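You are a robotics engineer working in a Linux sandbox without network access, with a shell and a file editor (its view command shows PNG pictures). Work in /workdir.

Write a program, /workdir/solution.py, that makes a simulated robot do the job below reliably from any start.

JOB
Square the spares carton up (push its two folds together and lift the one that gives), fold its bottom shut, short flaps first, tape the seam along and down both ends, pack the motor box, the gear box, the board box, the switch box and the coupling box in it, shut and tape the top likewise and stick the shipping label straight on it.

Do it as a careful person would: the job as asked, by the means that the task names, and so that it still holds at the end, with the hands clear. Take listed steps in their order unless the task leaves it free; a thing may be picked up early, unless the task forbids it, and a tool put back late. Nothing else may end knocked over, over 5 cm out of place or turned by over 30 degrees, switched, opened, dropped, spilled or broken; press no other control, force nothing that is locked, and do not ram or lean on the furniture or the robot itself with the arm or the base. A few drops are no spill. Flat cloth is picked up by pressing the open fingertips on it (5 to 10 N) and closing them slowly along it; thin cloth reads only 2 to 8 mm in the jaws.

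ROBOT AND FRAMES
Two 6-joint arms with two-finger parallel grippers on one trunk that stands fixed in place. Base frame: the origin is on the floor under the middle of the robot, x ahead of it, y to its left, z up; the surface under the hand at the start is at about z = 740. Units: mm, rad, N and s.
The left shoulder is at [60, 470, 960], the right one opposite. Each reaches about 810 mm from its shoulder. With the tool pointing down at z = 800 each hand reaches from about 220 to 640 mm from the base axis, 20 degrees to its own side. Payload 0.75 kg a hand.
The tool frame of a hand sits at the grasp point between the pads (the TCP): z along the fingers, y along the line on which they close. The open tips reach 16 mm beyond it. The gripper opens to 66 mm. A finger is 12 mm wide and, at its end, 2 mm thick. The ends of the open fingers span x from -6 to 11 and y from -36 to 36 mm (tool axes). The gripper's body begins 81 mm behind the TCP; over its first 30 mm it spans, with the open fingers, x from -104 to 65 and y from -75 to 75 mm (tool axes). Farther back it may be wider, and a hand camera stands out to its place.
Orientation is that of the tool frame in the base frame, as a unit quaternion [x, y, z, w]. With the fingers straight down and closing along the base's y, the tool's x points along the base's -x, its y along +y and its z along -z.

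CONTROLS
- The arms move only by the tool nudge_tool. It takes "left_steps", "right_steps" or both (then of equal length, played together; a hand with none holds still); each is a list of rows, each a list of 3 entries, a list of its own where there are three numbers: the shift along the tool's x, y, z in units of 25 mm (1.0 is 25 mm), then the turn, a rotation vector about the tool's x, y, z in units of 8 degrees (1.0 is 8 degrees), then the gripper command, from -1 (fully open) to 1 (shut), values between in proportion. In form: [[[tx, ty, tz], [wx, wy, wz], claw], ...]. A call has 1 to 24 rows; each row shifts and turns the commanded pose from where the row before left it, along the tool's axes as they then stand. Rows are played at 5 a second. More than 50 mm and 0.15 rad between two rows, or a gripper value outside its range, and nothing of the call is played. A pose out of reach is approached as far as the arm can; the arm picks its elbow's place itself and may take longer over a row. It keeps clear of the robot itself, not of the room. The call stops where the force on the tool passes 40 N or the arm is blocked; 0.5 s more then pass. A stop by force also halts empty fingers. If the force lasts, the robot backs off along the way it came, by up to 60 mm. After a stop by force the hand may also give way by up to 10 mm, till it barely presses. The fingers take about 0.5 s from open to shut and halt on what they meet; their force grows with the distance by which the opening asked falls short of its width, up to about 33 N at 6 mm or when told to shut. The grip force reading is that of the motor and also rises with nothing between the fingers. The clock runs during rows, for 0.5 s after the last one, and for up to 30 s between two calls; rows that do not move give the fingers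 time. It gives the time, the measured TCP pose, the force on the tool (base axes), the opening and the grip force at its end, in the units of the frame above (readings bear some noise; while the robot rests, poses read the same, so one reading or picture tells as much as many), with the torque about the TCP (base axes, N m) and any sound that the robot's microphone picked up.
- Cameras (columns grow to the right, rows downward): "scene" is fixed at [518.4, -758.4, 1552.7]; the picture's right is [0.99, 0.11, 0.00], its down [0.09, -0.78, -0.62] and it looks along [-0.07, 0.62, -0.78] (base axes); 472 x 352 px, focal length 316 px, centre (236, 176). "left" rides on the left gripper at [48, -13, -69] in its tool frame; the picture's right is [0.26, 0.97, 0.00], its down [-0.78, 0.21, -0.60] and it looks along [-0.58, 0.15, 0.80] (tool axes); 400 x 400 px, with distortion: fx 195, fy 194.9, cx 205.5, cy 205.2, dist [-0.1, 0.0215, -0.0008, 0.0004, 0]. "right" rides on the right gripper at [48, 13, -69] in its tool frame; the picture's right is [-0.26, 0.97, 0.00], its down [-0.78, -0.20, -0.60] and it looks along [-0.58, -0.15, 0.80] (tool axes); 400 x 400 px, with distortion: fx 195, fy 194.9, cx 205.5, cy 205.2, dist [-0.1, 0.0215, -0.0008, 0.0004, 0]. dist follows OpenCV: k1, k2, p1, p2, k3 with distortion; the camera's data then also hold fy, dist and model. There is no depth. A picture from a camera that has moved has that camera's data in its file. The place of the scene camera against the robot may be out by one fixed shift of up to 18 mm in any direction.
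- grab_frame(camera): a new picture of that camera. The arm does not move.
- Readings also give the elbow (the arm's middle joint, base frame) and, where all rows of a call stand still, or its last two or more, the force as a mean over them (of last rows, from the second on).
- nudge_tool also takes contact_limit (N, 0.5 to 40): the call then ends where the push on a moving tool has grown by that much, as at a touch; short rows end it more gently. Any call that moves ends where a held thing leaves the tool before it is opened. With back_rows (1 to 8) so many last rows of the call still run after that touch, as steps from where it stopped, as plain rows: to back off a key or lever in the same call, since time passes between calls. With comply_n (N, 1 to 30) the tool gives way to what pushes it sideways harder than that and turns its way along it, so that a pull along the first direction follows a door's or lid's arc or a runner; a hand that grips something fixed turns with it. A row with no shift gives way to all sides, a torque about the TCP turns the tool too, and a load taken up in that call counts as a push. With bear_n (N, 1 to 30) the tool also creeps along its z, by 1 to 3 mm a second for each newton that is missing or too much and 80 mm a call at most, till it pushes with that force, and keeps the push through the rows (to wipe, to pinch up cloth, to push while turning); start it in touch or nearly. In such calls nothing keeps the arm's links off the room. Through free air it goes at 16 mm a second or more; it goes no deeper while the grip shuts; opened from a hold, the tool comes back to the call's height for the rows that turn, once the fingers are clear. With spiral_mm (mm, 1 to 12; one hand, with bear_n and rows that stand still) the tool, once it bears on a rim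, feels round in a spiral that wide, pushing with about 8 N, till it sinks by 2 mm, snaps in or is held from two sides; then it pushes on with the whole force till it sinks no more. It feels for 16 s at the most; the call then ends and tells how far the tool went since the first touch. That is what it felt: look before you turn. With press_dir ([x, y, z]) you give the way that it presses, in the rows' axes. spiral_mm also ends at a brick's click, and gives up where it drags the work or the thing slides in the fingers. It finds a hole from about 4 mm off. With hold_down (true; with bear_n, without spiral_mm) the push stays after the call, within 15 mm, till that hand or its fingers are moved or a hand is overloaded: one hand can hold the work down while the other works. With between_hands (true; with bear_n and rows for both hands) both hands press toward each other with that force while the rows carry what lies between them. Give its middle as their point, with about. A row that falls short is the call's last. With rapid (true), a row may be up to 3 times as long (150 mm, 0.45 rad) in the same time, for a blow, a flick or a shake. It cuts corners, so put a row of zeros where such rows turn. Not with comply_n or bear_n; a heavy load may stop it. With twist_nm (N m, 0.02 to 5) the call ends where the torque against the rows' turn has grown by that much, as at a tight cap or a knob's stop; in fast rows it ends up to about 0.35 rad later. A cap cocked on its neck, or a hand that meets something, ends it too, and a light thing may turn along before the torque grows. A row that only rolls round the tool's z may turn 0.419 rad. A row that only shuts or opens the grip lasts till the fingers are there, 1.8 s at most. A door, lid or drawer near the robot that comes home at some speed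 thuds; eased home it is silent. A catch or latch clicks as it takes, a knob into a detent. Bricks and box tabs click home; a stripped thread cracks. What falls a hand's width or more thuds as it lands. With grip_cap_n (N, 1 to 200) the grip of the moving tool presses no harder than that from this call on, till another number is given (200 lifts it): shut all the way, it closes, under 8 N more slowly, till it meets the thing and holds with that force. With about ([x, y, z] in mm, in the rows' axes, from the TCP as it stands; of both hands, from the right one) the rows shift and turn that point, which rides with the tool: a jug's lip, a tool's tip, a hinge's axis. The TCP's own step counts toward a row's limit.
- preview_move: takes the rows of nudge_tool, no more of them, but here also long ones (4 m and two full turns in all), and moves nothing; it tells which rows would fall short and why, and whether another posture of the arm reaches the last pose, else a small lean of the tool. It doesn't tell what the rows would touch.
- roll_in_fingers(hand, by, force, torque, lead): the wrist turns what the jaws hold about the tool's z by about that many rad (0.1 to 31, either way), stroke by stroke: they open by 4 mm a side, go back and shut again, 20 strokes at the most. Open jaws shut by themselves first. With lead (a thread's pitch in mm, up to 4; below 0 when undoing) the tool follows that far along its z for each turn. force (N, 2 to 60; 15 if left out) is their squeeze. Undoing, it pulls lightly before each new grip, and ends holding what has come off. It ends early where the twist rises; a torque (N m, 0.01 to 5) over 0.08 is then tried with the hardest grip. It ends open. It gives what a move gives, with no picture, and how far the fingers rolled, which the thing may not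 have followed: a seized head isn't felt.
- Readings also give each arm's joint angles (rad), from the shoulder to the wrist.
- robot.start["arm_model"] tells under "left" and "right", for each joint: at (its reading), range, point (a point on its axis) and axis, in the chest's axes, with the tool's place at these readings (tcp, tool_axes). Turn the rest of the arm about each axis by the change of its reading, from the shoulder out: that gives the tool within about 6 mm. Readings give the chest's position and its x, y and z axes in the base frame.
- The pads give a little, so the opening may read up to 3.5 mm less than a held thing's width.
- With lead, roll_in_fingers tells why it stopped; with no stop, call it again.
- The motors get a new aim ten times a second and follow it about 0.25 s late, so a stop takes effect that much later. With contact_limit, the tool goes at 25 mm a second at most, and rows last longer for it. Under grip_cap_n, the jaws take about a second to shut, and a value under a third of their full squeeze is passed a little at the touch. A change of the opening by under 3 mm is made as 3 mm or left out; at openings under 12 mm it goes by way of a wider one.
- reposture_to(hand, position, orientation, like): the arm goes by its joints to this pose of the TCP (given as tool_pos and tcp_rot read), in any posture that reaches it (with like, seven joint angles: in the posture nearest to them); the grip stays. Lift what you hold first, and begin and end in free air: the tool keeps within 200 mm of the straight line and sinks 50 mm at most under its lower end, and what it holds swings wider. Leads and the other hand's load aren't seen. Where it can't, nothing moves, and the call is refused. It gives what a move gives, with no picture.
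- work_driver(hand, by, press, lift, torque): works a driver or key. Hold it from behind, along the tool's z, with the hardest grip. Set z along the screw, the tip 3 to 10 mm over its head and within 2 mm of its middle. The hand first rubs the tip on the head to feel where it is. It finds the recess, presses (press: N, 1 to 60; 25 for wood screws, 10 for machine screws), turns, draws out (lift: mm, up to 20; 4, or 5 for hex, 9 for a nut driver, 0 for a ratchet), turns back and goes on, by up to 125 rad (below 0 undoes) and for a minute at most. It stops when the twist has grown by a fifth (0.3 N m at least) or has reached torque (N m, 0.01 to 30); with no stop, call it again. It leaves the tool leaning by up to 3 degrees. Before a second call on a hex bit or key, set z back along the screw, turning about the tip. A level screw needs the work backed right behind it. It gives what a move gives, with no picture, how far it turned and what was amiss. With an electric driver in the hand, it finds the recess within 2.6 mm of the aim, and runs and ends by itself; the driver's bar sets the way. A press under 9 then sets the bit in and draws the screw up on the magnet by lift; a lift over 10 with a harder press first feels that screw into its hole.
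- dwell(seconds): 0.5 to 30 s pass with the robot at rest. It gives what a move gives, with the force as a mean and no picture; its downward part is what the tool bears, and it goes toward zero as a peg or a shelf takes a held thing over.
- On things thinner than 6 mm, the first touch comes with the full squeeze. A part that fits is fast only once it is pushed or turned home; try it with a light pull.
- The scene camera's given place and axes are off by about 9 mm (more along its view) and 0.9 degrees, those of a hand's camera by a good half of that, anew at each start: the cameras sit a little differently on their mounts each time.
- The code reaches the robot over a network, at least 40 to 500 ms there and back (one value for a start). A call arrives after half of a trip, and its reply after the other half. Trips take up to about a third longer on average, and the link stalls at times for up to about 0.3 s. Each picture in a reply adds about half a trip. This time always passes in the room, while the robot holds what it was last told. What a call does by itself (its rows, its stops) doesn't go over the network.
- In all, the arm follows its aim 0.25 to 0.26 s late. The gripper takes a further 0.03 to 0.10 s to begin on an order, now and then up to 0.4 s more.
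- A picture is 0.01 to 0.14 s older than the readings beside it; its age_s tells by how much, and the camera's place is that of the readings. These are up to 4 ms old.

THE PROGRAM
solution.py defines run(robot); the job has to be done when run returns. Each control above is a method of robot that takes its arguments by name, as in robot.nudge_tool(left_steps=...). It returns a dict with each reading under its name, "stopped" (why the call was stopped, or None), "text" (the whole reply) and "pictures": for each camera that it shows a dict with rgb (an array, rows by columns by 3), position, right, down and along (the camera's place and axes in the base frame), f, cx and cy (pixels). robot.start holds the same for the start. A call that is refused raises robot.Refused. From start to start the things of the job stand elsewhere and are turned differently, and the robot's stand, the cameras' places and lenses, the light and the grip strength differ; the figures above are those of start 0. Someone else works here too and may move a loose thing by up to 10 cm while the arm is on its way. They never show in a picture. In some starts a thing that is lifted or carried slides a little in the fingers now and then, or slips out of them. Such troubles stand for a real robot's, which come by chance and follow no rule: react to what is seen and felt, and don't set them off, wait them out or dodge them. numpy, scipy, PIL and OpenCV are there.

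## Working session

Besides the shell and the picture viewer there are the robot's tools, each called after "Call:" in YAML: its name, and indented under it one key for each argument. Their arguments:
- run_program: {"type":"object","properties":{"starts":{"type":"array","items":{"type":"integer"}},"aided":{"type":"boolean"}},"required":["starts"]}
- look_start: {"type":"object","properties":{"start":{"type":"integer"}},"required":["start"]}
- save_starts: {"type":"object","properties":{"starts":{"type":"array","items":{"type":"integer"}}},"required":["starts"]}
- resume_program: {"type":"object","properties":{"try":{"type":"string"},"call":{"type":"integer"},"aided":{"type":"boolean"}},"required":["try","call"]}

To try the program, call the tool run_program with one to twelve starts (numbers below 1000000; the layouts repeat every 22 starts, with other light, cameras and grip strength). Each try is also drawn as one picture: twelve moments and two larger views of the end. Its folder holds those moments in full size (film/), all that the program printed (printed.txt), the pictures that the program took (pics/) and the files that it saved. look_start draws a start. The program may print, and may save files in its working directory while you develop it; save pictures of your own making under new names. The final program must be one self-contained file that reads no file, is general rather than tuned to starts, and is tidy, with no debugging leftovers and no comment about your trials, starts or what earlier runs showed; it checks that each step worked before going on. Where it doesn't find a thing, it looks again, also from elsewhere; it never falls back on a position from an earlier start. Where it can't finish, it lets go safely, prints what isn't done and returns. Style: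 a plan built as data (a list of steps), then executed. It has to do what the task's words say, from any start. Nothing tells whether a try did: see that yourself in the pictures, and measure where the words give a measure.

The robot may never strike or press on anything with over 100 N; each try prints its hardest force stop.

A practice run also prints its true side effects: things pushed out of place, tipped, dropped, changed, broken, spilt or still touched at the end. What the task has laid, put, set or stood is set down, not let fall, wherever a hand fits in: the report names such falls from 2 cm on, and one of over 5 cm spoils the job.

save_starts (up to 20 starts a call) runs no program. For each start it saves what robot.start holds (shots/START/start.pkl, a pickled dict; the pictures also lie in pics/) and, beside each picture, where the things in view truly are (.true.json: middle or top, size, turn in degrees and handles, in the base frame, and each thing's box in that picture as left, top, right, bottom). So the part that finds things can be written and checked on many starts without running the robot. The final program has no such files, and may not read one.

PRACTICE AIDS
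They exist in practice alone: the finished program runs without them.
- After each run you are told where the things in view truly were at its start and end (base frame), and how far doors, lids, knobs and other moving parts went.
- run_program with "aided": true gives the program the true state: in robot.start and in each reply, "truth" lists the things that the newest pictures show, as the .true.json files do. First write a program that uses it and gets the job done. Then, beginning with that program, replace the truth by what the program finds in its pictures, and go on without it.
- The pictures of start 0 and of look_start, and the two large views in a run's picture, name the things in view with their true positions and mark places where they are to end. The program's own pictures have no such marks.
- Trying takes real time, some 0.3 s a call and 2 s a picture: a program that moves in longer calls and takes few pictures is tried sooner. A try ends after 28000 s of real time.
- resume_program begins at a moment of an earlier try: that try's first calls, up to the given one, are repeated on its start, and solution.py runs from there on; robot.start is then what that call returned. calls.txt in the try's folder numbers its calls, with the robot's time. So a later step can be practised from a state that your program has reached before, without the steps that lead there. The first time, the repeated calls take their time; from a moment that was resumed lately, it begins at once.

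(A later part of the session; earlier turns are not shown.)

```bash
cd /workdir; cat src/b_things.py; cat dev/hook.py; cat dev/x13.py; cat dev/mk.py
```

```text
# ------------------------------------------------------------------ things

BOXES = {'motor box': ('blue', (92, 48, 46)), 'gear box': ('yellow', (62, 50, 32)),
         'board box': ('green', (75, 50, 22)), 'switch box': ('red', (56, 40, 26)),
         'coupling box': ('white', (56, 38, 30))}
LENGTH, WIDTH, BOARD, FLAP = 240.0, 170.0, 4.0, 86.0
LONG_CREASE, SHORT_CREASE = 50.5, 46.5
SIDES = ('left', 'right', 'front', 'back')
FEEDER_SIZE, LABEL_SIZE, LABEL_AHEAD = (118, 120, 75), (114, 76), 25.0


@dataclass
class Carton:
    """The carton as a tube with a flap at either end of each wall.

    Its axes run toward the left (short) wall, toward the front (long) wall and along the tube,
    toward the upper flaps. The flaps' angles are in the order of SIDES; 90 is shut.
    """
    centre: np.ndarray
    axes: np.ndarray
    opening: float = 90.0
    upper: tuple = (0, 0, 0, 0)
    lower: tuple = (0, 0, 0, 0)

    @classmethod
    def lying(cls, x, y, yaw, opening):
        """Lying on the long wall whose middle is at (x, y); yaw points to its left."""
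        left = heading(yaw)
        rise = UP * sin(opening) - left * cos(opening)
        centre = vec(x, y, TABLE + BOARD) + rise * WIDTH / 2
        return cls(centre, np.column_stack([left, -UP, cross(UP, left)]), opening)

    @classmethod
    def standing(cls, x, y, yaw, opening=90.0, upper=(0, 0, 0, 0), shut_below=False):
        height = LONG_CREASE + (1 if shut_below else FLAP + 1)
        return cls(vec(x, y, TABLE + height), yawed(yaw), opening, tuple(upper),
                   (90 * shut_below,) * 4)

    @property
    def yaw(self):
        return bearing(self.axes[:, 0])

    @property
    def shut_below(self):
        return any(self.lower)

    def wall(self, side):
        """Middle of a wall's inner face, its outward normal, direction, length and half height."""
        left, front, _ = self.axes.T
        across = front * sin(self.opening) + left * cos(self.opening)
        if side in ('left', 'right'):
            sign = 1 if side == 'left' else -1
            outward = sign * (left * sin(self.opening) - front * cos(self.opening))
            return self.centre + sign * left * LENGTH / 2, outward, across, WIDTH, SHORT_CREASE
        sign = 1 if side == 'front' else -1
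        return self.centre + sign * across * WIDTH / 2, sign * front, left, LENGTH, LONG_CREASE

    def blocks(self):
        """The four walls, then the upper and the lower flaps."""
        walls, flaps, axis = [], {1: [], -1: []}, self.axes[:, 2]
        for side, upper, lower in zip(SIDES, self.upper, self.lower):
            middle, outward, along, length, half = self.wall(side)
            walls.append([middle + outward * BOARD / 2, along * length / 2, axis * half,
                          outward * BOARD / 2])
            for end, angle in ((1, upper), (-1, lower)):
                radial = end * axis * cos(angle) - outward * sin(angle)
                face = outward * cos(angle) + end * axis * sin(angle)
                crease = middle + outward * BOARD / 2 + end * axis * (half - sin(angle))
                flaps[end].append([crease + radial * FLAP / 2, along * (length / 2 - 3),
                                   radial * FLAP / 2, face * BOARD / 2])
        return np.array(walls + flaps[1] + flaps[-1])

    def opened(self, opening):
        """The same tube with another opening and its back wall where it is."""
        other = replace(self, opening=opening)
        return replace(other, centre=self.centre + self.wall('back')[0] - other.wall('back')[0])

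    def folded(self, **angles):
        return replace(self, upper=tuple(angles.get(s, a) for s, a in zip(SIDES, self.upper)))

    def at(self, left, front, above):
        """A point given along the carton's axes, from the middle of its shut upper face."""
        return self.centre + self.axes @ vec(left, front, above + LONG_CREASE + 1)

    def flap(self, side, angle, along, radius):
        """A point inside an upper flap, with the flap's radial, normal and crease directions."""
        middle, outward, crease, _, half = self.wall(side)
        axis = self.axes[:, 2]
        radial = axis * cos(angle) - outward * sin(angle)
        point = middle + outward * BOARD / 2 + axis * half + crease * along + radial * radius
        return point, radial, outward * cos(angle) + axis * sin(angle), crease

    def pinch(self, side, angle, along, lean, gap=SHUT, radius=70):
        """Waypoint that holds a flap by its faces; the hand leans along the crease."""
        point, radial, _, crease = self.flap(side, angle, along, radius)
        return point, axes_zx(-radial * cos(lean) - crease * sin(lean), crease), gap

    def press(self, side, angle, along, radius, axes, gap=SHUT, across=0.0):
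        """Waypoint with a fingertip that holds a flap at a fold angle against its spring."""
        point, radial, normal, _ = self.flap(side, angle, along, radius)
        spring = self.wall(side)[3] * (0.65 + 0.006 * angle) / radius * (angle >= 0)
        return pushing(touching(point + normal * BOARD / 2, normal, axes, gap, across),
                       -spring * (normal + 0.4 * cos(angle) * radial))

    def stroke(self, side, angle, along, lean, tilt, gap, radius=56, finger=1):
        """Waypoint with the hand as in a pinch at angle tilt and one fingertip on the flap.

        finger is 1 for the one that such a pinch has outside the flap, -1 for the other.
        """
        axes = self.pinch(side, tilt, along, lean)[1]
        outer = np.sign(axes[:, 1] @ self.flap(side, tilt, along, radius)[2])
        return self.press(side, angle, along, radius, axes, gap, finger * outer * gap / 2)


def box_block(size, x, y, yaw, floor=TABLE):
    return block(vec(x, y, floor + size[2] / 2), yawed(yaw), size)


def label_block(x, y, yaw):
    """The label on its feeder; yaw points from the free end to the feeder's back."""
    return box_block(LABEL_SIZE + (0.4,), x, y, yaw, TABLE + FEEDER_SIZE[2])


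def feeder_block(x, y, yaw):
    return box_block(FEEDER_SIZE, *(vec(x, y, 0) + heading(yaw) * LABEL_AHEAD)[:2], yaw)


# The tape gun's frame: x from the handle to the roller, z along the roll's axle.
GUN_HEIGHT = 29.0
ROLL, ROLLER = vec(38, 7.5, 0), vec(141.5, -50.5, 0)
HANDLE = block(vec(-89, -17, 0), np.eye(3), (128, 22, 32))
ROUNDED_HANDLE = np.array([HANDLE[0] + vec(64, 4 + 7 * cos(a), 9 + 7 * sin(a)) * signs
                           for a in (0, 45, 90) for signs in itertools.product((-1, 1), repeat=3)])
HUB = np.array([ROLL + heading(a) * 37 + UP * 26 for a in range(0, 360, 15)])
GUN_BALLS = np.array(
    [(*ROLLER[:2], z, 12) for z in (-14, 0, 14)]
    + [(*(ROLL + heading(a) * 40)[:2], z, 15) for a in range(0, 360, 30) for z in (-12, 12)]
    + [(x, -17, 0, 16) for x in np.linspace(-140, -30, 7)]
    + [(x, y, z, 10) for x, y in ((128, -22), (110, -35), (110, -10)) for z in (-18, 18)], float)


def gun_lying(x, y, yaw):
    return vec(x, y, TABLE + GUN_HEIGHT), yawed(yaw)


def gun_red_parts(pose):
    return [pose[0] + part @ pose[1].T for part in (ROUNDED_HANDLE, HUB)]


def gun_blocks(pose):
    parts = (HANDLE, block(ROLL, np.eye(3), (110, 110, 58)),
             block(vec(122, -32, 0), np.eye(3), (64, 62, 58)))
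    return [np.vstack([pose[0] + pose[1] @ part[0], part[1:] @ pose[1].T]) for part in parts]
# ---- development hook: logs to log.txt
import sys as _sys,pickle as _pickle,traceback as _tb,time as _time,json as _json,builtins as _bi
_LOG=[];_N=[0];_B=[None];SNAP=set();START=-1;_TRUTH={};_RD={};_CMD={'left':[],'right':[]};_MOVES=[]
np.set_printoptions(precision=1,suppress=True,linewidth=200)
def log(*a): _LOG.append(' '.join(str(x) for x in a))
def print(*a): log('PRINT',*a);_bi.print(*[str(x)[:150] for x in a])
def _where():
    f=_sys._getframe(2);out=[]
    while f:
        n=f.f_code.co_name
        if n in('perform','run'): break
        if n not in('call','play','together','move','shift','_call','_look','<listcomp>','_see','inner','_tog'): out.append(f'{n}:{f.f_lineno}')
        f=f.f_back
    return out
def _short(n): return n.replace('spares carton','').replace(' bottom flap','B').replace(' top flap','T').replace(' wall','W').strip()
def _truth(reply,what='spares'):
    T=reply.get('truth') or []
    _TRUTH.update({t['name']:t for t in T});out=[]
    for t in sorted(T,key=lambda t:t['name']):
        if what in t['name'] and 'inside' not in t['name']:
            if 'now' in t:
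                if abs(t['now'])>1.5: out.append(f"{_short(t['name'])} {t['now']:.0f}")
            else: out.append(f"{_short(t['name'])} {[round(c) for c in t.get('centre',t.get('top',[]))]} y{t.get('yaw')} t{t.get('tilt')}")
    return '; '.join(out)
class _Proxy:
    def __init__(s,r): s.r=r;s.start=r.start;s.Refused=r.Refused
    def __getattr__(s,n):
        def inner(**k):
            x=getattr(s.r,n)(**k);_N[0]+=1;s.last=x
            _RD[_N[0]]={**{a:b for a,b in x.items() if a not in('pictures','arm_model')},'pictures':{c:{**p,'rgb':cv2.imencode('.png',p['rgb'])[1]} for c,p in (x.get('pictures') or {}).items()}}
            for l in x['text'].split('\n'):
                if 'heard' in l: log('   >>',l[:150],'t',x['time'])
            return x
        return inner
def _i(v): return '('+','.join(f'{x:.0f}'.replace('-0','0') for x in v)+')'
def _est(s,h):
    a=s.arms[h];p,ax=a.pose;J=np.column_stack([joint_torques(h,a.aim,[(p+ax@a.contact,e,6)]) for e in np.eye(3)]);W=1/vec(.3,.8,1.5,.2,.2,.1)
    return a.force+np.linalg.lstsq(J*W[:,None],STIFFNESS*(a.aim-a.bias-s.posture(h))*W,rcond=None)[0]
_order0=Arm.order
def _order(s,q,o): c=_order0(s,q,o);_CMD[s.hand].append(c.copy());return c
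Arm.order=_order
_call0=Rig.call
def _call(s,control,hands,**k):
    w=_where();rec={h:dict(n=_N[0]+1,hand=h,control=control,where=w[:3],cmds=_CMD[h][:],before=joints(s.reading,h),offset=s.calibration.offset[h],**copy.deepcopy({a:b for a,b in s.arms[h].__dict__.items() if a not in('held','hand')})) for h in hands}
    for h in hands: _CMD[h].clear()
    try: _call0(s,control,hands,**k)
    except Failed as e:
        log(f'#{_N[0]} STOP {w[:3]} {str(e)[:80]}',*[vec(*s.reading[h+'_contact_force']) for h in hands]);raise
    for h in hands: _MOVES.append(dict(rec[h],after=joints(s.reading,h),felt=s.reading[h+'_contact_force']))
    if not w[0].startswith(('travel','reposture')):
        log(f"#{_N[0]} t{s.reading['time']:.0f} {' '.join(w[:2] if w[0][:4] in('grip','sett','pinc') else w[:1])}",*[f"| {h[0]} lag{_i(s.lag(h))} r{np.degrees(norm(spin_of(s.pose(h)[1].T@s.arms[h].pose[1]))):.0f} g{s.gap(h):.1f} F{_i(s.arms[h].force)} est{_i(_est(s,h))} rd{norm(s.reading[h+'_contact_force']):.0f}" for h in hands])
        if any(x.split(':')[0] in SNAP for x in w): snap(s)
Rig.call=_call
SPLIT={};CAM={}
_tog0=Rig.together
def _tog(s,paths,*a,**k):
    n=next((SPLIT[x.split(':')[0]] for x in _where() if x.split(':')[0] in SPLIT),0);L=len(next(iter(paths.values())))
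    if not n: return _tog0(s,paths,*a,**k)
    for i in range(0,L,n):
        _tog0(s,{h:list(w)[i:i+n] for h,w in paths.items()},*a,**k);snap(s)
        for h in paths:
            if h in CAM: s.robot.grab_frame(camera=CAM[h])
Rig.together=_tog
def snap(s,what='spares',camera='scene'):
    x=s.robot.grab_frame(camera=camera);log(f'    snap {_N[0]}:',_truth(x,what))
_look0=Rig.look
def _look(s,camera,*a):
    v=_look0(s,camera,*a);_truth(s.robot.last);return v
Rig.look=_look
_see0=Bench.see_carton
def _see(s,make,guess,spread,*a,**k):
    try: v=_see0(s,make,guess,spread,*a,**k)
    except Failed: log(f'  #{_N[0]} see FAILED guess',vec(*guess),'| truth',_truth(s.robot.last));raise
    c=s.carton;m,o=c.wall('front')[:2];log(f'  #{_N[0]} see',vec(*guess),'->',v,'front',m+o*2,'| truth',_truth(s.robot.last));return v
Bench.see_carton=_see
_perform0=perform
def perform(bench,step):
    _B[0]=bench;t=_time.process_time();log(f"== {step.purpose} {step.arguments} call {_N[0]} t{bench.reading['time']:.0f}")
    ok=_perform0(bench,step);log(f'   cpu {_time.process_time()-t:.0f} site',bench.site)
    mark(bench);return ok
def mark(bench):
    log('MARK',_N[0]);state={k:v for k,v in bench.__dict__.items() if k not in('robot','reading','arms','calibration','carton')}
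    state.update(arms={h:a.__dict__ for h,a in bench.arms.items()},calibration=bench.calibration.__dict__,carton=bench.carton and bench.carton.__dict__,truth=dict(_TRUTH))
    _pickle.dump(state,open(f'state{_N[0]:04d}.pkl','wb'))
_run0=run
def experiment(start): pass
def run(robot):
    global START
    p=vec(*robot.start['pictures']['scene']['position']) if 'scene' in (robot.start.get('pictures') or {}) else vec(0,0,0)
    START=next((int(s) for s,q in STARTS.items() if norm(p-q)<.01),-1);log('START',START);experiment(START)
    try:
        if RESUME:
            import base64,zlib
            _N[0],state=RESUME[0],_pickle.loads(zlib.decompress(base64.b64decode(RESUME[1])));init0=Bench.__init__
            def init(b,r):
                Rig0=Calibration.__init__;Calibration.__init__=lambda *a:None;init0(b,r);Calibration.__init__=Rig0;state.pop('truth',None)
                b.calibration.__dict__.update(state.pop('calibration'))
                for h,a in state.pop('arms').items(): b.arms[h].__dict__.update(a)
                c=state.pop('carton');b.carton=c and Carton(**c);b.__dict__.update(state);log('resumed; lags',[b.lag(h) for h in HANDS])
            Bench.__init__=init
        _run0(_Proxy(robot))
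    except Exception: log(_tb.format_exc());_bi.print(_tb.format_exc()[-600:])
    finally:
        open('log.txt','w').write('\n'.join(_LOG)+'\n');_pickle.dump(_RD,open('readings.pkl','wb'));_pickle.dump(_MOVES,open('moves.pkl','wb'))
_perform1=perform
def perform(bench,step):
    n=bench.heard.count('rip');ok=_perform1(bench,step)
    if step.action.__name__.startswith('tape'): log('   RIPS',bench.heard.count('rip')-n,'aside',bench.gun_aside,'grip',bench.gun_grip)
    if not ok or step.action.__name__ not in('park_boxes','choose_site','pack_box'): snap(bench)
    if step.action.__name__ in('pack_box','park_boxes'): log('   boxes',_truth(bench.robot.last,' box'))
    return ok
_sl=see_laid_label
def see_laid_label(b):
    g=b.label;_sl(b);t=_TRUTH.get('shipping label');t and log(f'  #{_N[0]} label',g,'->',b.label,'truth',t['centre'],t['yaw']+90,t['foot_top_z'])
_lay=plan_label
def plan_label(b,P,m):
    p=_lay(b,P,m)
    if b is _B[0]: log('   plan_label',m,p and p[:2])
    return p
_ts=tape_shown;_VOTES=[]
def tape_shown(*a):
    v=_ts(*a);_VOTES.append(''.join('.+-'[int(x)] for x in v));return v
_bs=bare_stretches
def bare_stretches(b):
    _VOTES.clear();r=_bs(b);log(f'   TAPEPIC {_N[0]}',*[' '.join(_VOTES[i:i+6])+' |' for i in (0,6,12)]);return r
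SNAP|={'fold_back_flap','drag_box'}
_pd=plan_drag
def plan_drag(b,n,h):
    r=_pd(b,n,h);log('   DRAG',n,r[0],b.things[n][0][0],r[2],r[3]);return r
"python dev/mk.py [experiment.py]: builds solution.py; with an argument, the logging hook and the experiment are appended"
import glob,sys,pickle,os,json
src=''.join(open(f).read() for f in sorted(glob.glob('/workdir/src/*.py')))
if len(sys.argv)>1:
    if not os.path.exists('/workdir/dev/starts.json'):
        json.dump({s:pickle.load(open(f'/workdir/shots/{s}/start.pkl','rb'))['pictures']['scene']['position'] for s in range(80)},open('/workdir/dev/starts.json','w'),default=list)
    res=None
    if len(sys.argv)>2:
        import base64,zlib
        res=(int(sys.argv[3]),base64.b64encode(zlib.compress(open(sorted(glob.glob(f'/workdir/runs/{sys.argv[2]}*/state{int(sys.argv[3]):04d}.pkl'))[0],'rb').read())).decode())
    src+=f'\n\nRESUME={res!r}'
    src+='\n\nSTARTS='+open('/workdir/dev/starts.json').read()+'\n'+open('/workdir/dev/hook.py').read()+open(sys.argv[1]).read()
compile(src,'solution.py','exec');open('/workdir/solution.py','w').write(src);print(len(src.split('\n')),'lines')
```

```bash
cd /workdir; cat src/l_taping.py; cat src/y_site.py; cat src/z_plan.py
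```

```text
# ------------------------------------------------------------ steps: taping

GUN_MASS, GUN_HANDLE_WIDTH, GUN_GAP = 0.33, 22.0, 54.0
GUN_TAKEN, GUN_CARRIED = vec(-48, 0, -3, 35, 0), vec(-51, 0, -3.5, 51.5, 0)
HOVER = 14.0


@dataclass
class Stretch:
    """A part of the tape's way: the stations in the air before it, and those on the card.

    A station is the roller's middle along the seam and above it, and the gun's slope.
    The roller may be off the card's plane by leeway; the tape is heard to rip as it sticks.
    """
    approach: list
    stations: list
    normal: tuple = (0, 0, 1)
    force: float = 6.0
    leeway: float = 4.0
    rips: int = 2


FAR_END = Stretch([(-170, 62, 70), (-160, -10, 84)], [(-136, -46, 86), (-136, -4, 86)],
                  (-1, 0, 0), 6.0, 14)
SEAM = [Stretch([(-150, 30, 80)], [(-112, 12, 76), (-50, 12, 76)]),
        Stretch([], [(-56, 12, 76), (10, 12, 74)]),
        Stretch([], [(4, 12, 74), (70, 12, 72)]),
        Stretch([], [(64, 12, 72), (116, 12, 70)])]
NEAR_END = Stretch([(150, 22, 44), (154, -6, 24)], [(136, -16, 20), (136, -46, 20)],
                   (1, 0, 0), 4.5, 10)
CUT = [(152, 10, 36), (110, 70, 52), (50, 80, 58)]
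STRETCHES = [FAR_END, *SEAM, NEAR_END]
TAPING = [station for part in STRETCHES for station in part.approach + part.stations] + CUT


def tool_on_gun(grip):
    """The tool's pose in the gun's frame; grip is its place on the handle, its lean and its skew."""
    lean, skew = grip[3:]
    axes = yawed(skew) @ axes_zy(vec(sin(lean), 0, -cos(lean)), vec(0, -1, 0))
    return grip[:3] + vec(0, HANDLE[0, 1], 0), axes


def gun_way(carton, grip, stations, shift=(0, 0, 0)):
    """Waypoints that lead the gun's roller through the stations, shifted along the carton's axes."""
    (left, front, _), way = carton.axes.T, []
    for along, above, slope in stations:
        axes = np.column_stack([-left * cos(slope) - UP * sin(slope),
                                UP * cos(slope) - left * sin(slope), front])
        pose = carton.at(*vec(along, 0, above) + shift) - axes @ ROLLER, axes
        way.append(compose(pose, tool_on_gun(grip)) + (SHUT,))
    return way


def hold_gun(arm, grip):
    origin, axes = invert(tool_on_gun(grip))
    balls = np.column_stack([origin + GUN_BALLS[:, :3] @ axes.T, GUN_BALLS[:, 3]])
    arm.hold(balls, GUN_MASS, origin + axes @ ROLL, origin + axes @ ROLLER)


def edge_hold(carton):
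    """The left hand's waypoints to hold the carton down beside the gun's way."""
    toward = heading(carton.yaw + 150, 32)
    axes = axes_zx(toward, cross(toward, UP))
    point = touching(carton.at(84, -68, 0), UP, axes, SHUT)
    return [shifted(point, UP * 35), pushing(point, -UP * 7)]


def on_lying_gun(place, grip, gap, rise):
    """Waypoints from above the lying gun down to a grip on it."""
    point = compose(gun_lying(*place), tool_on_gun(grip)) + (gap,)
    return [shifted(point, UP * rise), point]


def see_lying_gun(bench):
    """Find the gun anew with the right hand's camera; gives by how much it is off."""
    before = bench.gun
    views = [bench.look('right')]
    match = locate(lambda v: gun_red_parts(gun_lying(*v)), before, (6, 6, 3),
                   [Sight.of(views[0], 'red')])
    place = match.values if match.good(0.6, 40) else None
    for height in (260, 380):
        if place is None:
            views += [bench.peek(vec(*before[:2], TABLE), height, 'right'), bench.look('scene')]
            place = find_gun(views, cells_near(bench.things['gun'], 200))
    if place is None:
        raise Failed('the tape gun is not to be seen')
    place[2] = before[2] + (place[2] - before[2] + 180) % 360 - 180
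    bench.put_gun(place)
    return norm((place - before) * (1, 1, 2)) + 100 * (len(views) > 1)


def see_held_gun(bench):
    """Find how the gun sits in the fingers."""
    if abs(bench.gap('right') + 1 - GUN_HANDLE_WIDTH) > 5:
        raise Slipped('the tape gun is gone from the fingers')
    view, tool = bench.look('right'), bench.pose('right')
    view.hidden = view.border
    for spread in vec(4, 2, 3, 4, 2), vec(15, 3, 6, 10, 3):
        match = locate(lambda grip: gun_red_parts(compose(tool, invert(tool_on_gun(grip)))),
                       bench.gun_grip, spread, [Sight.of(view, 'red')])
        if match.good(0.45, 90):
            bench.gun_grip = match.values
            break
    hold_gun(bench.arms['right'], bench.gun_grip)


def take_gun(bench):
    """Grip the handle from the side; the gun then droops till its handle rests against the hand."""
    for _ in range(3):
        bench.enter('right', on_lying_gun(bench.gun, GUN_TAKEN, GUN_GAP, 90), UPRIGHT)
        if see_lying_gun(bench) < 25:
            break
    if norm((bench.gun - bench.gun_home) * (1, 1, 2)) > 30:
        bench.gun_home = bench.gun
    bench.move('right', on_lying_gun(bench.gun, GUN_TAKEN, GUN_GAP, 40), 10)
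    bench.settle('right')
    bench.grip('right', SHUT)
    if abs(bench.gap('right') + 1 - GUN_HANDLE_WIDTH) > 4.5:
        raise Failed('the fingers did not close on the gun\'s handle')
    bench.gun_grip, bench.gun_aside, bench.things['gun'] = GUN_CARRIED, 0.0, []
    bench.move('right', [pushing(on_lying_gun(bench.gun, GUN_TAKEN, SHUT, 40)[0], UP * 3)], 5)
    hold_gun(bench.arms['right'], GUN_CARRIED)
    bench.move('right', on_lying_gun(bench.gun, GUN_CARRIED, SHUT, 110)[:1], 10, 0.06)
    see_held_gun(bench)
    if norm(bench.gun_grip[:3] - GUN_CARRIED[:3]) > 12:
        lay_gun_down(bench)
        raise Failed('the gun sat badly in the fingers')


def reachable_gun_way(bench, stations, shift=(0, 0, 0)):
    """The gun's way through the stations, made steeper where the arm is too short for it."""
    for steeper in range(0, 16, 3):
        way = gun_way(bench.carton, bench.gun_grip, [(a, b, c + steeper) for a, b, c in stations], shift)
        if not way or bench.path_through('right', way, UPRIGHT)[1] > 0:
            break
    return way


def roll_tape(bench, stretch):
    """Press the roller on and roll it along; where no tape is heard, try beside that line.

    A roller that seems too deep is on the card all the same if the gun pries the fingers apart.
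    """
    carton, normal, before = bench.carton, vec(*stretch.normal), bench.heard.count('rip')

    def lead(stations, aside, height, stride, force=0.0):
        way = reachable_gun_way(bench, stations, vec(0, bench.gun_aside + aside, 0) + normal * height)
        bench.move('right', [pushing(point, carton.axes @ normal * -force) for point in way],
                   stride, 0.06)

    height, first, last = 0.0, stretch.stations[:1], stretch.stations[-1:]
    lead(stretch.approach, 0, 0, 14)
    for aside in (0, -9, 9, -18, 18):
        see_held_gun(bench)
        lead(first, aside, height + HOVER, 14)
        bench.settle('right')
        unloaded = bench.gap('right')
        for _ in range(4):
            lead(first, aside, height, 4, stretch.force)
            error = bench.lag('right') @ carton.axes @ normal
            pried = bench.gap('right') > unloaded + 0.35
            if abs(error) < stretch.leeway or (error < 0 and pried):
                break
            height += error
            if abs(height) > 28:
                raise Failed('the roller does not meet the carton where it should')
        lead(stretch.stations[1:], aside, height, 4, stretch.force)
        caught = bench.lag('right')[2] > 15
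        lead(last, aside, height + HOVER, 6)
        if not caught and bench.heard.count('rip') - before >= stretch.rips:
            bench.gun_aside += aside
            return
    raise Failed('the tape does not stick')


def tape_far_end(bench):
    bench.enter('right', reachable_gun_way(bench, FAR_END.approach), UPRIGHT)
    roll_tape(bench, FAR_END)


def tape_seam(bench):
    """Once the tape holds the flaps, the left hand moves out of the gun's way."""
    roll_tape(bench, SEAM[0])
    bench.shift('left', UP * 25, 8)
    way = edge_hold(bench.carton)
    bench.move('left', way[:1], 20, 0.1)
    bench.move('left', way[1:], 8)
    for stretch in SEAM[1:]:
        roll_tape(bench, stretch)


def tape_near_end(bench):
    roll_tape(bench, NEAR_END)
    cut_tape(bench)


def cut_tape(bench):
    bench.move('right', reachable_gun_way(bench, CUT), 12, 0.06)
    bench.shift('left', UP * 40, 10)


def lay_gun_down(bench):
    """The gun lands on its nose and settles flat as the hand comes down."""
    arm = bench.arms['right']
    see_held_gun(bench)
    landing = vec(*bench.gun_grip[:3], GUN_TAKEN[3], bench.gun_grip[4])
    above, down = on_lying_gun(bench.gun_home, landing, SHUT, 70)
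    bench.enter('right', on_lying_gun(bench.gun_home, bench.gun_grip, SHUT, 100)[:1] + [above, down],
                UPRIGHT)
    bench.move('right', [above], 10, 0.06)
    bench.settle('right')
    bench.move('right', [pushing(down, -UP * 4)], 5)
    arm.hold(NOTHING)
    bench.move('right', [down], 4)
    bench.grip('right', GUN_GAP)
    bench.put_gun(bench.gun_home)
    bench.move('right', on_lying_gun(bench.gun, GUN_TAKEN, GUN_GAP, 90)[:1], 15)
    see_lying_gun(bench)


def return_gun(bench):
    bench.rest('left')
    if not bench.things['gun']:
        lay_gun_down(bench)


def tape_shown(view, carton, stretch):
    """At each station: 1 if the seam is orange or gleams, -1 if it is like the card, 0 if hidden."""
    normal, shown = vec(*stretch.normal), []
    if (view.pose[0] - carton.at(*vec(LENGTH / 2, 0, 0) * normal)) @ carton.axes @ normal < 40:
        return np.zeros(3)
    for along, above, _ in np.linspace(*stretch.stations, 3):
        point = vec(along, 0, above) - 12 * normal
        point = np.clip(point, (-124, 0, -40), (124, 0, -10)) if normal[0] else point * (0.95, 0, 0)
        pixels = view.project(np.array([carton.at(*point + (0, aside, 0))
                                        for aside in (-8, 8, -52, 52)]))
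        orange, gleam = (view.sample(image, pixels) @ (0.5, 0.5, -0.5, -0.5)
                         for image in (view.red - view.blue, np.log(view.light)))
        in_sight = not view.sample(view.hidden, pixels, 1).any()
        shown.append(in_sight * (1 if max(orange, gleam, orange + gleam) > 0.11 else -1))
    return vec(*shown)


def bare_stretches(bench):
    """Look at the carton from beyond either end; gives the stretches where tape is missing."""
    carton, views, votes = bench.carton, [bench.look('scene')], []

    def nudge(values):
        return replace(carton, centre=carton.centre + values[:3], axes=yawed(carton.yaw + values[3]))

    for hand, sign in zip(HANDS, (1, -1)):
        end = carton.at(sign * LENGTH / 2, 0, 0)
        toward = unit(sign * carton.axes[:, 0] + unit((SHOULDER[hand] - end) * (1, 1, 0)))
        views.append(bench.peek(end, 130, hand, toward, 200))
        bench.rest(hand)
    for view in views:
        match = locate(lambda v: corners(nudge(v).blocks()), np.zeros(4), (7, 7, 5, 2),
                       [bench.sight_of(view, 'carton', 'brown')])
        votes.append([tape_shown(bench.calibration.place(view), nudge(match.values), stretch)
                      for stretch in STRETCHES])
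    bare = (np.max(votes, axis=0) < 1) & (np.min(votes, axis=0) < 0)
    return list(itertools.compress(STRETCHES, bare.any(1)))


def mend_tape(bench):
    """Where a part of the tape is missing, a second strip is run over the first."""
    see_standing(bench)
    bare = bare_stretches(bench)
    if bare:
        take_gun(bench)
        way = edge_hold(bench.carton)
        bench.enter('left', way)
        bench.move('left', way[1:], 8)
        bench.enter('right', reachable_gun_way(bench, FAR_END.approach), UPRIGHT)
        for stretch in STRETCHES:
            roll_tape(bench, replace(stretch, rips=int(stretch in bare)))
        cut_tape(bench)
        return_gun(bench)
        raise Failed('a second strip of tape was needed')


# ------------------------------------------------ steps: choosing the site

def site_jobs(bench, carton):
    """The work at a site, the likeliest to fail first: hand, waypoints and what they may touch."""
    site = (*carton.centre[:2], carton.yaw)
    yield 'right', gun_way(carton, GUN_CARRIED, TAPING), ('table', 'gun')
    yield 'left', left_closing_way(carton), ('table',)
    yield 'right', right_closing_way(carton.opened(90 if carton.shut_below else 54)), ('table',)
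    yield 'right', front_flap_way(carton), ('table',)
    for hand, way in flaring_ways(carton.opened(90 if carton.shut_below else 52), site).items():
        yield hand, way, ()
    if not carton.shut_below:
        yield 'right', bracing_way(carton), ()
        yield 'right', [drawn_back(front_flap_grip(carton), 60, OPEN), front_flap_grip(carton)], ()
    for hand, way in turning_ways(bench.carton if carton.shut_below else carton, site).items():
        yield hand, way[3:] if carton.shut_below else way[:4], ('table',)


def site_ease(bench, carton, floor):
    """The margin by which the carton can be worked on where it stands; floor cuts it short."""
    obstacles, skewed = bench.loose(['carton']) + [PLATFORM], 90 if carton.shut_below else 52
    ease = min(cell_value(bench.depth, corners(carton.blocks()[:4]).reshape(-1, 3)).min() + 38,
               room_between(carton.blocks(), obstacles) - 15,
               room_between(carton.opened(skewed).blocks(), obstacles))
    for hand, way, ignored in site_jobs(bench, carton):
        if ease <= floor:
            break
        if 'gun' in ignored:
            hold_gun(bench.arms[hand], GUN_CARRIED)
        ease = min(ease, bench.ease(hand, way, (), ('arm', 'carton', *ignored),
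                                    UPRIGHT if 'gun' in ignored else EITHER_WRIST))
        bench.arms[hand].hold(NOTHING)
    return ease


def label_ease(bench, carton, pinches, ease, floor):
    """What is left of a site's margin when the label has to be put on there too."""
    trial = copy.copy(bench)
    trial.things = dict(bench.things)
    trial.put_carton(replace(carton, upper=(90,) * 4))
    for margin, worth in ((15, np.inf), (9, 14), (4, 8)):
        if min(ease, worth) > floor and plan_label(trial, pinches, margin):
            return min(ease, worth)
    return ease - 40


def choose_site(bench, shut_below):
    """Find the place for the standing carton with the most room and reach for all the work."""
    best, site, pinches = -150.0, vec(450, -190, 120), label_pinches(bench)
    for scale in np.linspace(1, 0.1, 400):
        other = site + bench.random.normal(size=3) * scale * (40, 40, 10)
        carton = flared(Carton.standing(*other, shut_below=shut_below))
        ease = site_ease(bench, carton, best)
        if shut_below and ease > max(best, 0):
            ease = max(label_ease(bench, carton, pinches, ease, best), ease / 100)
        if ease > best:
            best, site = ease, other
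    if best < -5:
        raise Failed('no room to stand the carton')
    bench.site = site


# ---------------------------------------------------------------- the plan

def back_off(bench, hands=HANDS):
    """Let go of the carton and take the hands out of the way; a hand with a load stays."""
    for hand in hands:
        arm = bench.arms[hand]
        try:
            if len(arm.held) and bench.gap(hand) > 5:
                continue
            arm.hold(NOTHING)
            if bench.room(hand, arm.aim, OPEN) < 25:
                retreat(bench, hand)
            bench.rest(hand)
        except Failed as trouble:
            print(f'the {hand} hand could not back off: {trouble}')


def give_up(bench, steps):
    """Put the tape gun back if it is in the hand, and say what is left undone."""
    try:
        if bench.arms['right'].mass:
            bench.shift('right', UP * 70, 10)
            lay_gun_down(bench)
    except Failed as trouble:
        print(f'the tape gun could not be put back: {trouble}')
    back_off(bench)
    print('not done:', '; '.join(dict.fromkeys(step.purpose for step in steps)))


@dataclass
class Step:
    """A part of the job; after a try that fails, the given hands back off."""
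    purpose: str
    action: callable
    arguments: tuple = ()
    tries: int = 3
    hands: tuple = HANDS


def shutting(face):
    """The steps that fold the flaps of the upturned face shut, short ones first, and tape them."""
    return [
        Step(f'fold the {face} shut', fold_right_flap),
        Step(f'fold the {face} shut', fold_left_flap, tries=1),
        Step(f'fold the {face} shut', fold_back_flap, tries=1),
        Step(f'fold the {face} shut', fold_front_flap, tries=1),
        Step('take the tape gun', take_gun, hands=('right',)),
        Step(f'tape the {face}', tape_far_end, tries=1),
        Step(f'tape the {face}', tape_seam, tries=1),
        Step(f'tape the {face}', tape_near_end, tries=1),
        Step('put the tape gun back', return_gun),
        Step(f'check the tape on the {face}', mend_tape),
    ]


PLAN = [
    Step('calibrate the arms and cameras', calibrate),
    Step('find the things on the table', survey),
    Step('clear the boxes off the work place', park_boxes, tries=12),
    Step('choose a site for the open tube', choose_site, (False,), tries=1),
    Step('square the carton and stand it up', erect_carton, tries=6),
    Step('spread the long flaps', flare_long_flaps),
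    *shutting('bottom'),
    Step('choose a site for packing', choose_site, (True,), tries=1),
    Step('turn the carton over', turn_carton_over),
    Step('spread the long flaps', flare_long_flaps),
    *[Step(f'pack the {name}', pack_box, (name,), tries=6) for name in BOXES],
    *shutting('top'),
    Step('lay the label on', lay_label),
    Step('press the label down', press_label, tries=2),
]


def perform(bench, step):
    for _ in range(step.tries):
        try:
            step.action(bench, *step.arguments)
            return True
        except Failed as trouble:
            print(f'trouble in "{step.purpose}": {trouble}')
            back_off(bench, step.hands)
    return False


def run(robot):
    bench = Bench(robot)
    for index, step in enumerate(PLAN):
        if not perform(bench, step):
            give_up(bench, PLAN[index:])
            return
    print('done')
```

```bash
cd /workdir; cat src/f_arms.py; cat src/g_bench.py
```

```text
# ------------------------------------------------------------------ motion

ROWS, ROW_SHIFT, ROW_TURN = 24, 49.5, 0.149
STIFFNESS = vec(76, 160, 220, 45, 42, 12)
GRAVITY = vec(0, 0, -9.81)
STRAIGHT_WRIST = 0.25
TRAVEL_ROOM = 22.0
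TABLE_TOP = block(vec(700, -200, TABLE - 50), np.eye(3), (1000, 2200, 100))
NOTHING = np.zeros((0, 4))
UPRIGHT, EITHER_WRIST = (False,), (False, True)


def joint_path(hand, route):
    """Postures along a route of postures, at most one row apart."""
    path = [route[0]]
    for a, b in zip(route, route[1:]):
        position, axes = forward(hand, np.linspace(a, b, 13))
        shift = np.linalg.norm(np.diff(position, axis=0), axis=1).max()
        twist = np.linalg.norm(np.diff(axes, axis=0), axis=(1, 2)).max() / np.sqrt(2)
        count = int(np.ceil(max(12 * shift / 46, 12 * twist / 0.14, np.abs(b - a).max() / 0.2)))
        path += list(np.linspace(a, b, count + 1)[1:])


class Arm:
    """One arm's aim, what it holds, and the commands that get it there despite sag and friction."""

    def __init__(self, hand, aim):
        self.hand, self.aim, self.gap = hand, aim, OPEN
        self.sense, self.bias, self.friction = np.zeros((3, 6))
        self.command, self.command_known = forward(hand, aim), False
        self.force = np.zeros(3)
        self.hold(NOTHING)

    def hold(self, balls, mass=0.0, middle=np.zeros(3), contact=vec(0, 0, TIP)):
        """Say what the hand holds, and with which point it pushes; all in the tool frame."""
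        self.held, self.mass, self.middle, self.contact = balls, mass, middle, contact

    @property
    def pose(self):
        return forward(self.hand, self.aim)

    @property
    def waypoint(self):
        return self.pose + (self.gap, self.force)

    @property
    def flipped(self):
        return self.aim[4] < 0

    def balls(self, postures, gap):
        return arm_balls(self.hand, postures, np.vstack([self.held, hand_balls(self.hand, gap)]))

    def order(self, q, offset):
        """Take q as the aim; gives the joint angles to command for it."""
        self.sense = np.clip(self.sense + (q - self.aim) / 0.004, -1, 1)
        self.aim = q
        position, axes, elbow, wrist, _ = links(self.hand, q)
        own = joint_torques(self.hand, q, [
            (0.3 * SHOULDER[self.hand] + 0.7 * elbow, 0.8 * GRAVITY, 2),
            ((elbow + wrist) / 2, 0.75 * GRAVITY, 3), (wrist + axes[:, 2] * 75, 0.85 * GRAVITY, 6)])
        load = joint_torques(self.hand, q, [(position + axes @ self.middle, self.mass * GRAVITY, 6),
                                            (position + axes @ self.contact, -self.force, 6)])
        sag = own * vec(0, 0.0028, 0.0027, 0.017, 0.004, 0) + load / STIFFNESS
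        self.friction = vec(0.0047, 0.0032 + 0.0012 * abs(own[1]), 0.008, 0.002, 0.0016, 0.005)
        command = q - offset - sag - self.bias + self.friction * self.sense
        command[2] = max(command[2], CRANK + 0.2)
        return command

    def halt(self, q, offset):
        """Take up the command that a stop leaves behind, which is to rest in posture q."""
        self.aim, self.force = q, np.zeros(3)
        self.sense, self.bias = np.zeros((2, 6))
        self.command, self.command_known = forward(self.hand, self.order(q, offset)), False

    def row(self, q, gap, force, offset):
        """The row of nudge_tool that leads toward a posture, an opening and a push."""
        self.force = force
        shift, axes = compose(invert(self.command), forward(self.hand, self.order(q, offset)))
        shift, twist = (np.round(step * limit / max(limit, norm(step)), 6)
                        for step, limit in ((shift, ROW_SHIFT), (spin_of(axes), ROW_TURN)))
        self.command, self.gap = compose(self.command, (shift, spin(twist))), gap
        return [(shift / 25).tolist(), (twist / np.radians(8)).tolist(), float(1 - 2 * gap / OPEN)]


class Rig:
    """The robot in true coordinates.

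    A waypoint is (position, axes, opening of the fingers), and may have a force to push with.
    """

    def __init__(self, robot):
        self.robot, self.reading = robot, robot.start
        self.calibration = Calibration(robot.start)
        self.arms = {hand: Arm(hand, joints(robot.start, hand)) for hand in HANDS}
        self.things = {'table': [TABLE_TOP], 'platform': [PLATFORM]}
        self.random = np.random.default_rng(1)
        self.heard = ''

    def posture(self, hand):
        return joints(self.reading, hand) + self.calibration.offset[hand]

    def pose(self, hand):
        return forward(hand, self.posture(hand))

    def gap(self, hand):
        return self.reading[f'{hand}_finger_gap']

    def lag(self, hand):
        """How far the point with which the tool pushes is from where it should be."""
        arm, (position, axes) = self.arms[hand], self.pose(hand)
        return position - arm.pose[0] + (axes - arm.pose[1]) @ arm.contact

    def look(self, camera, shrink=1):
        self.reading = {**self.reading, **self.robot.grab_frame(camera=camera)}
        view = self.calibration.place(View(self.reading, camera, shrink))
        for hand, arm in self.arms.items():
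            view.hide_balls(arm.balls(self.posture(hand), SHUT)[:len(arm.held)], 10)
        return view

    def call(self, control, hands, **arguments):
        """Use a control that moves. A stop slackens both arms; the idle one takes up its work again."""
        try:
            self.reading = getattr(self.robot, control)(**arguments)
        except self.robot.Refused as refusal:
            for hand in hands:
                self.arms[hand].halt(self.posture(hand), self.calibration.offset[hand])
            raise Failed(f'refused: {refusal}') from refusal
        self.heard += self.reading.get('heard') or ''
        stop, text = self.reading['stopped'], self.reading['text']
        if stop:
            for hand, arm in self.arms.items():
                state = arm.aim, arm.gap, arm.force, self.calibration.offset[hand]
                arm.halt(self.posture(hand), state[-1])
                if hand not in hands:
                    self.robot.nudge_tool(**{f'{hand}_steps': [arm.row(*state), arm.row(*state)]})
            raise (Slipped if 'left the tool' in stop else Failed)(stop)
        shortfalls = re.findall(r'short by ([\d.]+) mm and ([\d.]+) rad', text) or [(np.inf, 0)]
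        if 'out of reach' in text and (np.array(shortfalls, float) > (8, 0.08)).any():
            raise Failed('a pose was out of reach')

    def play(self, stages, **options):
        """Run each hand through its list of (posture, opening, force), one row for each.

        Card that leaves open fingers stops a call like a lost load; such a call is carried on.
        """
        first = 0
        while first < min(map(len, stages.values())):
            rows = {f'{hand}_steps': [self.arms[hand].row(*state, self.calibration.offset[hand])
                                      for state in stage[first:first + ROWS]]
                    for hand, stage in stages.items()}
            try:
                self.call('nudge_tool', stages, **rows, **options)
                first += ROWS
            except Slipped as stop:
                row = re.search(r'row (\d+)', str(stop))
                first += int(row[1]) - 1 if row else 0
                if any(len(self.arms[hand].held) or stage[first][1] == SHUT
                       for hand, stage in stages.items()):
                    raise

    def reposture(self, hand, q):
        arm = self.arms[hand]
        command = arm.order(q, self.calibration.offset[hand])
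        arm.command, arm.command_known = forward(hand, command), True
        self.call('reposture_to', [hand], hand=hand, position=arm.command[0].tolist(),
                  orientation=Rotation.from_matrix(arm.command[1]).as_quat().tolist(),
                  like=np.insert(command * MIRROR[hand], 2, 0).tolist())

    def together(self, paths, stride=36.0, swing=0.12, **options):
        """Straight moves through each hand's waypoints, at most stride mm and swing rad a row."""
        if not all(map(len, paths.values())):
            return
        paths = {hand: [self.arms[hand].waypoint] + list(points) for hand, points in paths.items()}
        counts = np.max([[max(step_count(a, b, stride, swing),
                              int(2.4 * norm(force_of(b) - force_of(a)) / stride))
                          for a, b in zip(points, points[1:])] for points in paths.values()], axis=0)
        stages = {hand: [] for hand in paths}
        for hand, points in paths.items():
            flipped = self.arms[hand].flipped
            if follow(hand, points, flipped, self.calibration.offset[hand])[1] < -6:
                raise Failed(f'the {hand} arm cannot follow its way')
            for a, b, count in zip(points, points[1:], counts):
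                gaps = np.linspace(a[2] if min(a[2], b[2]) >= 12 else b[2], b[2], count + 1)
                forces = np.linspace(force_of(a), force_of(b), count + 1)
                postures = [inverse(hand, pose, flipped)[0] for pose in blend(a, b, count)]
                stages[hand] += zip(postures, gaps[1:], forces[1:])
        self.play(stages, **options)

    def move(self, hand, points, stride=36.0, swing=0.12, **options):
        self.together({hand: points}, stride, swing, **options)

    def shift(self, hand, shift, stride=36.0):
        self.move(hand, [shifted(self.arms[hand].waypoint[:3], shift)], stride)

    def grip(self, hand, gap, **options):
        arm = self.arms[hand]
        self.play({hand: [(arm.aim, gap, arm.force)] * 2}, **options)

    def settle(self, hand):
        """In free air, take out the arm's error; what friction cannot account for is its bias."""
        arm = self.arms[hand]
        for _ in range(3):
            if norm(self.lag(hand)) < 1.5:
                return
            error = self.posture(hand) - arm.aim
            strain = error - arm.friction * arm.sense
            arm.bias = arm.bias + strain - np.clip(strain, -arm.friction, arm.friction)
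            arm.sense = -np.sign(error)
            self.play({hand: [(arm.aim, arm.gap, arm.force)] * 2})

    def room(self, hand, postures, gap, touched=(), without=()):
        """The arm's clearance in each posture; fingers and load may be touching some things."""
        arm, other = self.arms[hand], self.arms[OTHER[hand]]
        balls = arm.balls(postures, gap)
        room = np.full(balls.shape[:-1], 200.0)
        if 'arm' not in without:
            room = room_to_balls(balls, other.balls(other.aim, other.gap))
        tool = np.s_[..., :-len(FOREARM_BALLS) - len(UPPER_ARM_BALLS)]
        room[tool] = np.minimum(room, room_to_balls(balls, np.array([[*SHOULDER[hand], 110]])))[tool]
        for first, names in ((0, set(self.things) - set(touched)),
                             (len(arm.held) + FINGER_BALLS, set(self.things) & set(touched))):
            blocks = [part for name in names - set(without) for part in self.things[name]]
            if blocks:
                room[..., first:] = np.minimum(room[..., first:],
                                               room_to_blocks(balls[..., first:, :], blocks))
        return room.min(-1)

    def path_through(self, hand, points, flips):
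        """Postures through the waypoints with the handier of the wrist's two ways, and the slack."""
        aim, offset = self.arms[hand].aim, self.calibration.offset[hand]
        return max((follow(hand, points, flipped, offset) for flipped in flips),
                   key=lambda way: min(way[1], 20) - np.abs(way[0][0] - aim).sum() / 2)

    def ease(self, hand, points, touched=(), without=('arm',), flips=EITHER_WRIST):
        """The margin, in mm, by which an arm can follow waypoints clear of everything."""
        path, slack = self.path_through(hand, points, flips)
        if slack < 0:
            return slack
        gap = max(point[2] for point in points)
        return min(slack, self.room(hand, path, gap, touched, without).min())

    def route(self, hand, goal, gap):
        """Postures of a free way: the straight one, ever higher ones, then ones that swerve."""
        ends = np.array([self.arms[hand].aim, goal])
        room_at_ends = self.room(hand, ends, gap)
        lift, inset = vec(0, -1, 0, 0, 0, 0), vec(1, 1, 3, 1, 1, 1) / 10
        lifts = sorted(itertools.product((0, 0.12, 0.25, 0.45), repeat=2), key=sum)
        least, best_vias, best_path = np.inf, None, None
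        for attempt in range(400):
            if attempt < len(lifts):
                vias = np.linspace(*(ends + np.outer(lifts[attempt], lift)), 3)
            else:
                swerve = self.random.normal(size=(3, 6)) * vec(3, 2, 3, 5, 4, 5) * [[1], [3], [1]]
                vias = np.clip(best_vias + swerve * self.random.uniform(0.05, 0.5) / 10,
                               LOWEST + inset, HIGHEST - inset)
            path = joint_path(hand, [ends[0], *vias, goal])
            away = np.abs(path[:, None] - ends).max(2)
            need = np.minimum(TRAVEL_ROOM, (room_at_ends - 2 + 40 * away).min(1))
            lack = (need - self.room(hand, path, gap)).max() + 100 * (path < LOWEST).any()
            if lack <= 0:
                return path
            if lack + len(path) / 10 < least:
                least, best_vias, best_path = lack + len(path) / 10, vias, path
        if least - len(best_path) / 10 > TRAVEL_ROOM / 2:
            raise Failed(f'no free way for the {hand} arm')
        return best_path

    def travel(self, hand, goal, gap):
        """Go to a posture by a free way; rows cannot straighten the wrist, so repostures do that."""
        arm = self.arms[hand]
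        path, stage = self.route(hand, goal, gap), []
        arm.bias, arm.force = np.zeros(6), np.zeros(3)
        if not arm.command_known:
            self.reposture(hand, arm.aim)
        bent = np.abs(path[:, 4]) > STRAIGHT_WRIST
        bent[[0, -1]] = True
        for i in np.flatnonzero(bent)[1:]:
            if arm.command_known and bent[i - 1] and path[i - 1, 4] * path[i, 4] > 0:
                stage.append((path[i], gap, arm.force))
                continue
            self.play({hand: stage})
            stage = []
            try:
                self.reposture(hand, path[i])
            except Failed as trouble:
                if i == len(path) - 1 or not str(trouble).startswith('refused'):
                    raise
        self.play({hand: stage + [(goal, gap, arm.force)]})

    def enter(self, hand, points, flips=EITHER_WRIST):
        """Go to the first of the waypoints, in a posture from which the others can be followed."""
        path, slack = self.path_through(hand, points, flips)
        if slack < -5:
            raise Failed(f'out of the {hand} arm\'s reach')
        self.travel(hand, path[0], points[0][2])


# --------------------------------------------------------------- the bench

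UNSEEN = [block(vec(600, -200, TABLE + 40), np.eye(3), (800, 2200, 80)),
          block(vec(880, -400, TABLE + 140), np.eye(3), (400, 900, 280))]


def looking(hand, eye, target, roll=0.0):
    """Waypoint with the hand's camera at eye and the target seen clear of the fingers."""
    axes = axes_zx(target - eye, SHOULDER[hand] - eye - UP * 300) @ turn(2, roll)
    axes = axes @ turn(1, 0.44) @ turn(0, -CAMERA[hand][1] / 83)
    return eye - axes @ CAMERA[hand], axes, OPEN


def shade(balls, eye, points):
    """The share of the points that the balls hide from an eye."""
    rays, offsets = points - eye, balls[:, :3] - eye
    along = offsets @ (rays / np.linalg.norm(rays, axis=1, keepdims=True)).T
    return ((offsets ** 2).sum(1)[:, None] - along ** 2 < (balls[:, 3:] + 12) ** 2).any(0).mean()


def nearer_hand(point):
    return min(HANDS, key=lambda hand: norm(point[:2] - SHOULDER[hand][:2]))


class Bench(Rig):
    """The robot together with what it has seen of the things on the table."""

    def __init__(self, robot):
        super().__init__(robot)
        self.things['unseen'] = UNSEEN
        self.carton = self.gun = self.gun_home = self.gun_grip = self.label = self.site = None
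        self.depth = self.clear = None
        self.stacks, self.gun_aside, self.gauges = [0.0, 0.0], 0.0, vec(22, 18, 26)

    def put_carton(self, carton):
        self.carton, self.things['carton'] = carton, list(carton.blocks())

    def put_gun(self, place):
        self.gun, self.things['gun'] = place, gun_blocks(gun_lying(*place))

    def put_label(self, place):
        self.label, self.things['feeder'] = place, [feeder_block(*place), label_block(*place)]

    def loose(self, without=()):
        """The blocks of what stands on the table."""
        return [part for name, blocks in self.things.items() for part in blocks
                if name not in ('table', 'platform', 'unseen', *without)]

    def ground(self):
        """The names of what is so flat that fingertips may come down on it."""
        return ['table', 'carton'] if self.carton.opening < 9 else ['table']

    def rest(self, hand):
        """Move an arm aside, to where it hides little of the carton from the scene camera."""
        arm, side = self.arms[hand], np.sign(SHOULDER[hand][1])
        points = (corners(self.things['carton']).reshape(-1, 3) if self.carton
                  else np.insert(GRID[30:90:10, 120:240:10].reshape(-1, 2), 2, TABLE, axis=1))
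        postures = [vec(side * waist, -0.45, 1.9, 0, 1.2, 0) for waist in (-0.1, 0.25, 0.6, 0.95)]
        eye = self.calibration.scene[0]
        goal = min(postures, key=lambda q: shade(arm.balls(q, OPEN), eye, points) + side * q[0] / 30)
        if np.abs(goal - arm.aim).max() > 0.15:
            self.travel(hand, goal, OPEN)

    def make_way(self, hand, points):
        """Send the other arm aside if it is near where this one is to go."""
        path = self.path_through(hand, points, EITHER_WRIST)[0]
        if self.room(hand, path, OPEN, without=self.things).min() < 70:
            self.rest(OTHER[hand])

    def peek(self, target, height=300.0, hand=None, toward=None, least_back=80):
        """A hand camera's view of a point from above."""
        hand = hand or nearer_hand(target)
        toward = unit((SHOULDER[hand] - target) * (1, 1, 0)) if toward is None else toward
        for back, higher in itertools.product(range(least_back, 600, 60), (0, 60)):
            point = looking(hand, target + UP * (height + higher) + toward * back, target)
            if self.ease(hand, [point], flips=UPRIGHT) > 15:
                self.make_way(hand, [point])
                self.enter(hand, [point], UPRIGHT)
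                return self.look(hand)
        raise Failed('no place to look from')

    def sight_of(self, view, name, colour):
        """The evidence for a thing in a view, with all other known things hidden."""
        others = self.loose([name])
        if others:
            view.hide_pieces(list(corners(others)), 2)
        return Sight.of(view, colour)

    def see_carton(self, make, guess, spread, free_hands=HANDS, views=()):
        """Find the carton as make(values); where the view is poor, look again and from elsewhere."""
        guess, spread = vec(*guess), vec(*spread)
        centre, views = make(guess).centre, list(views)
        for attempt, widening in enumerate((1, 2, 3, 6)):
            if attempt == 1:
                for hand in free_hands:
                    self.rest(hand)
                views += [self.look(hand, 2) for hand in HANDS if hand not in free_hands
                          and not len(self.arms[hand].held)
                          and norm(self.pose(hand)[0] - centre) < 330]
            if attempt == 2:
                views += [self.peek(centre, 260, hand) for hand in free_hands[-1:]]
            sights = [self.sight_of(view, 'carton', 'brown')
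                      for view in views + [self.look('scene')]]
            wider = spread * np.where(np.arange(len(spread)) < 3, widening, 1)
            match = locate(lambda v: corners(make(v).blocks()), guess, wider, sights)
            doubt = np.diag(np.linalg.inv(match.information + np.diag(wider ** -2))) ** 0.5
            last_word = attempt >= 1 + bool(free_hands)
            if match.good(0.7 - 0.05 * min(attempt, 2), 45) and doubt[:3].max() < 1.2 + 3 * last_word:
                self.put_carton(make(match.values))
                return match.values
        raise Failed('the carton does not show where or as it should be')

    def see_box(self, name, views, reach, sizes):
        """Look for a box in the views, within reach of where it was; True if it is found."""
        allowed = (self.depth > 0) & ~cells_near(self.loose([name]), 3)
        if self.gun is not None:
            allowed &= ~cells_near(gun_blocks(gun_lying(*self.gun)), 30)
        if name in self.things:
            allowed &= cells_near(self.things[name], reach)
        if self.label is not None:
            views = [view.without(self.things['feeder']) for view in views]
        found = find_box(name, views, allowed, sizes)
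        if found is not None:
            self.things[name] = [found]
        return found is not None
```

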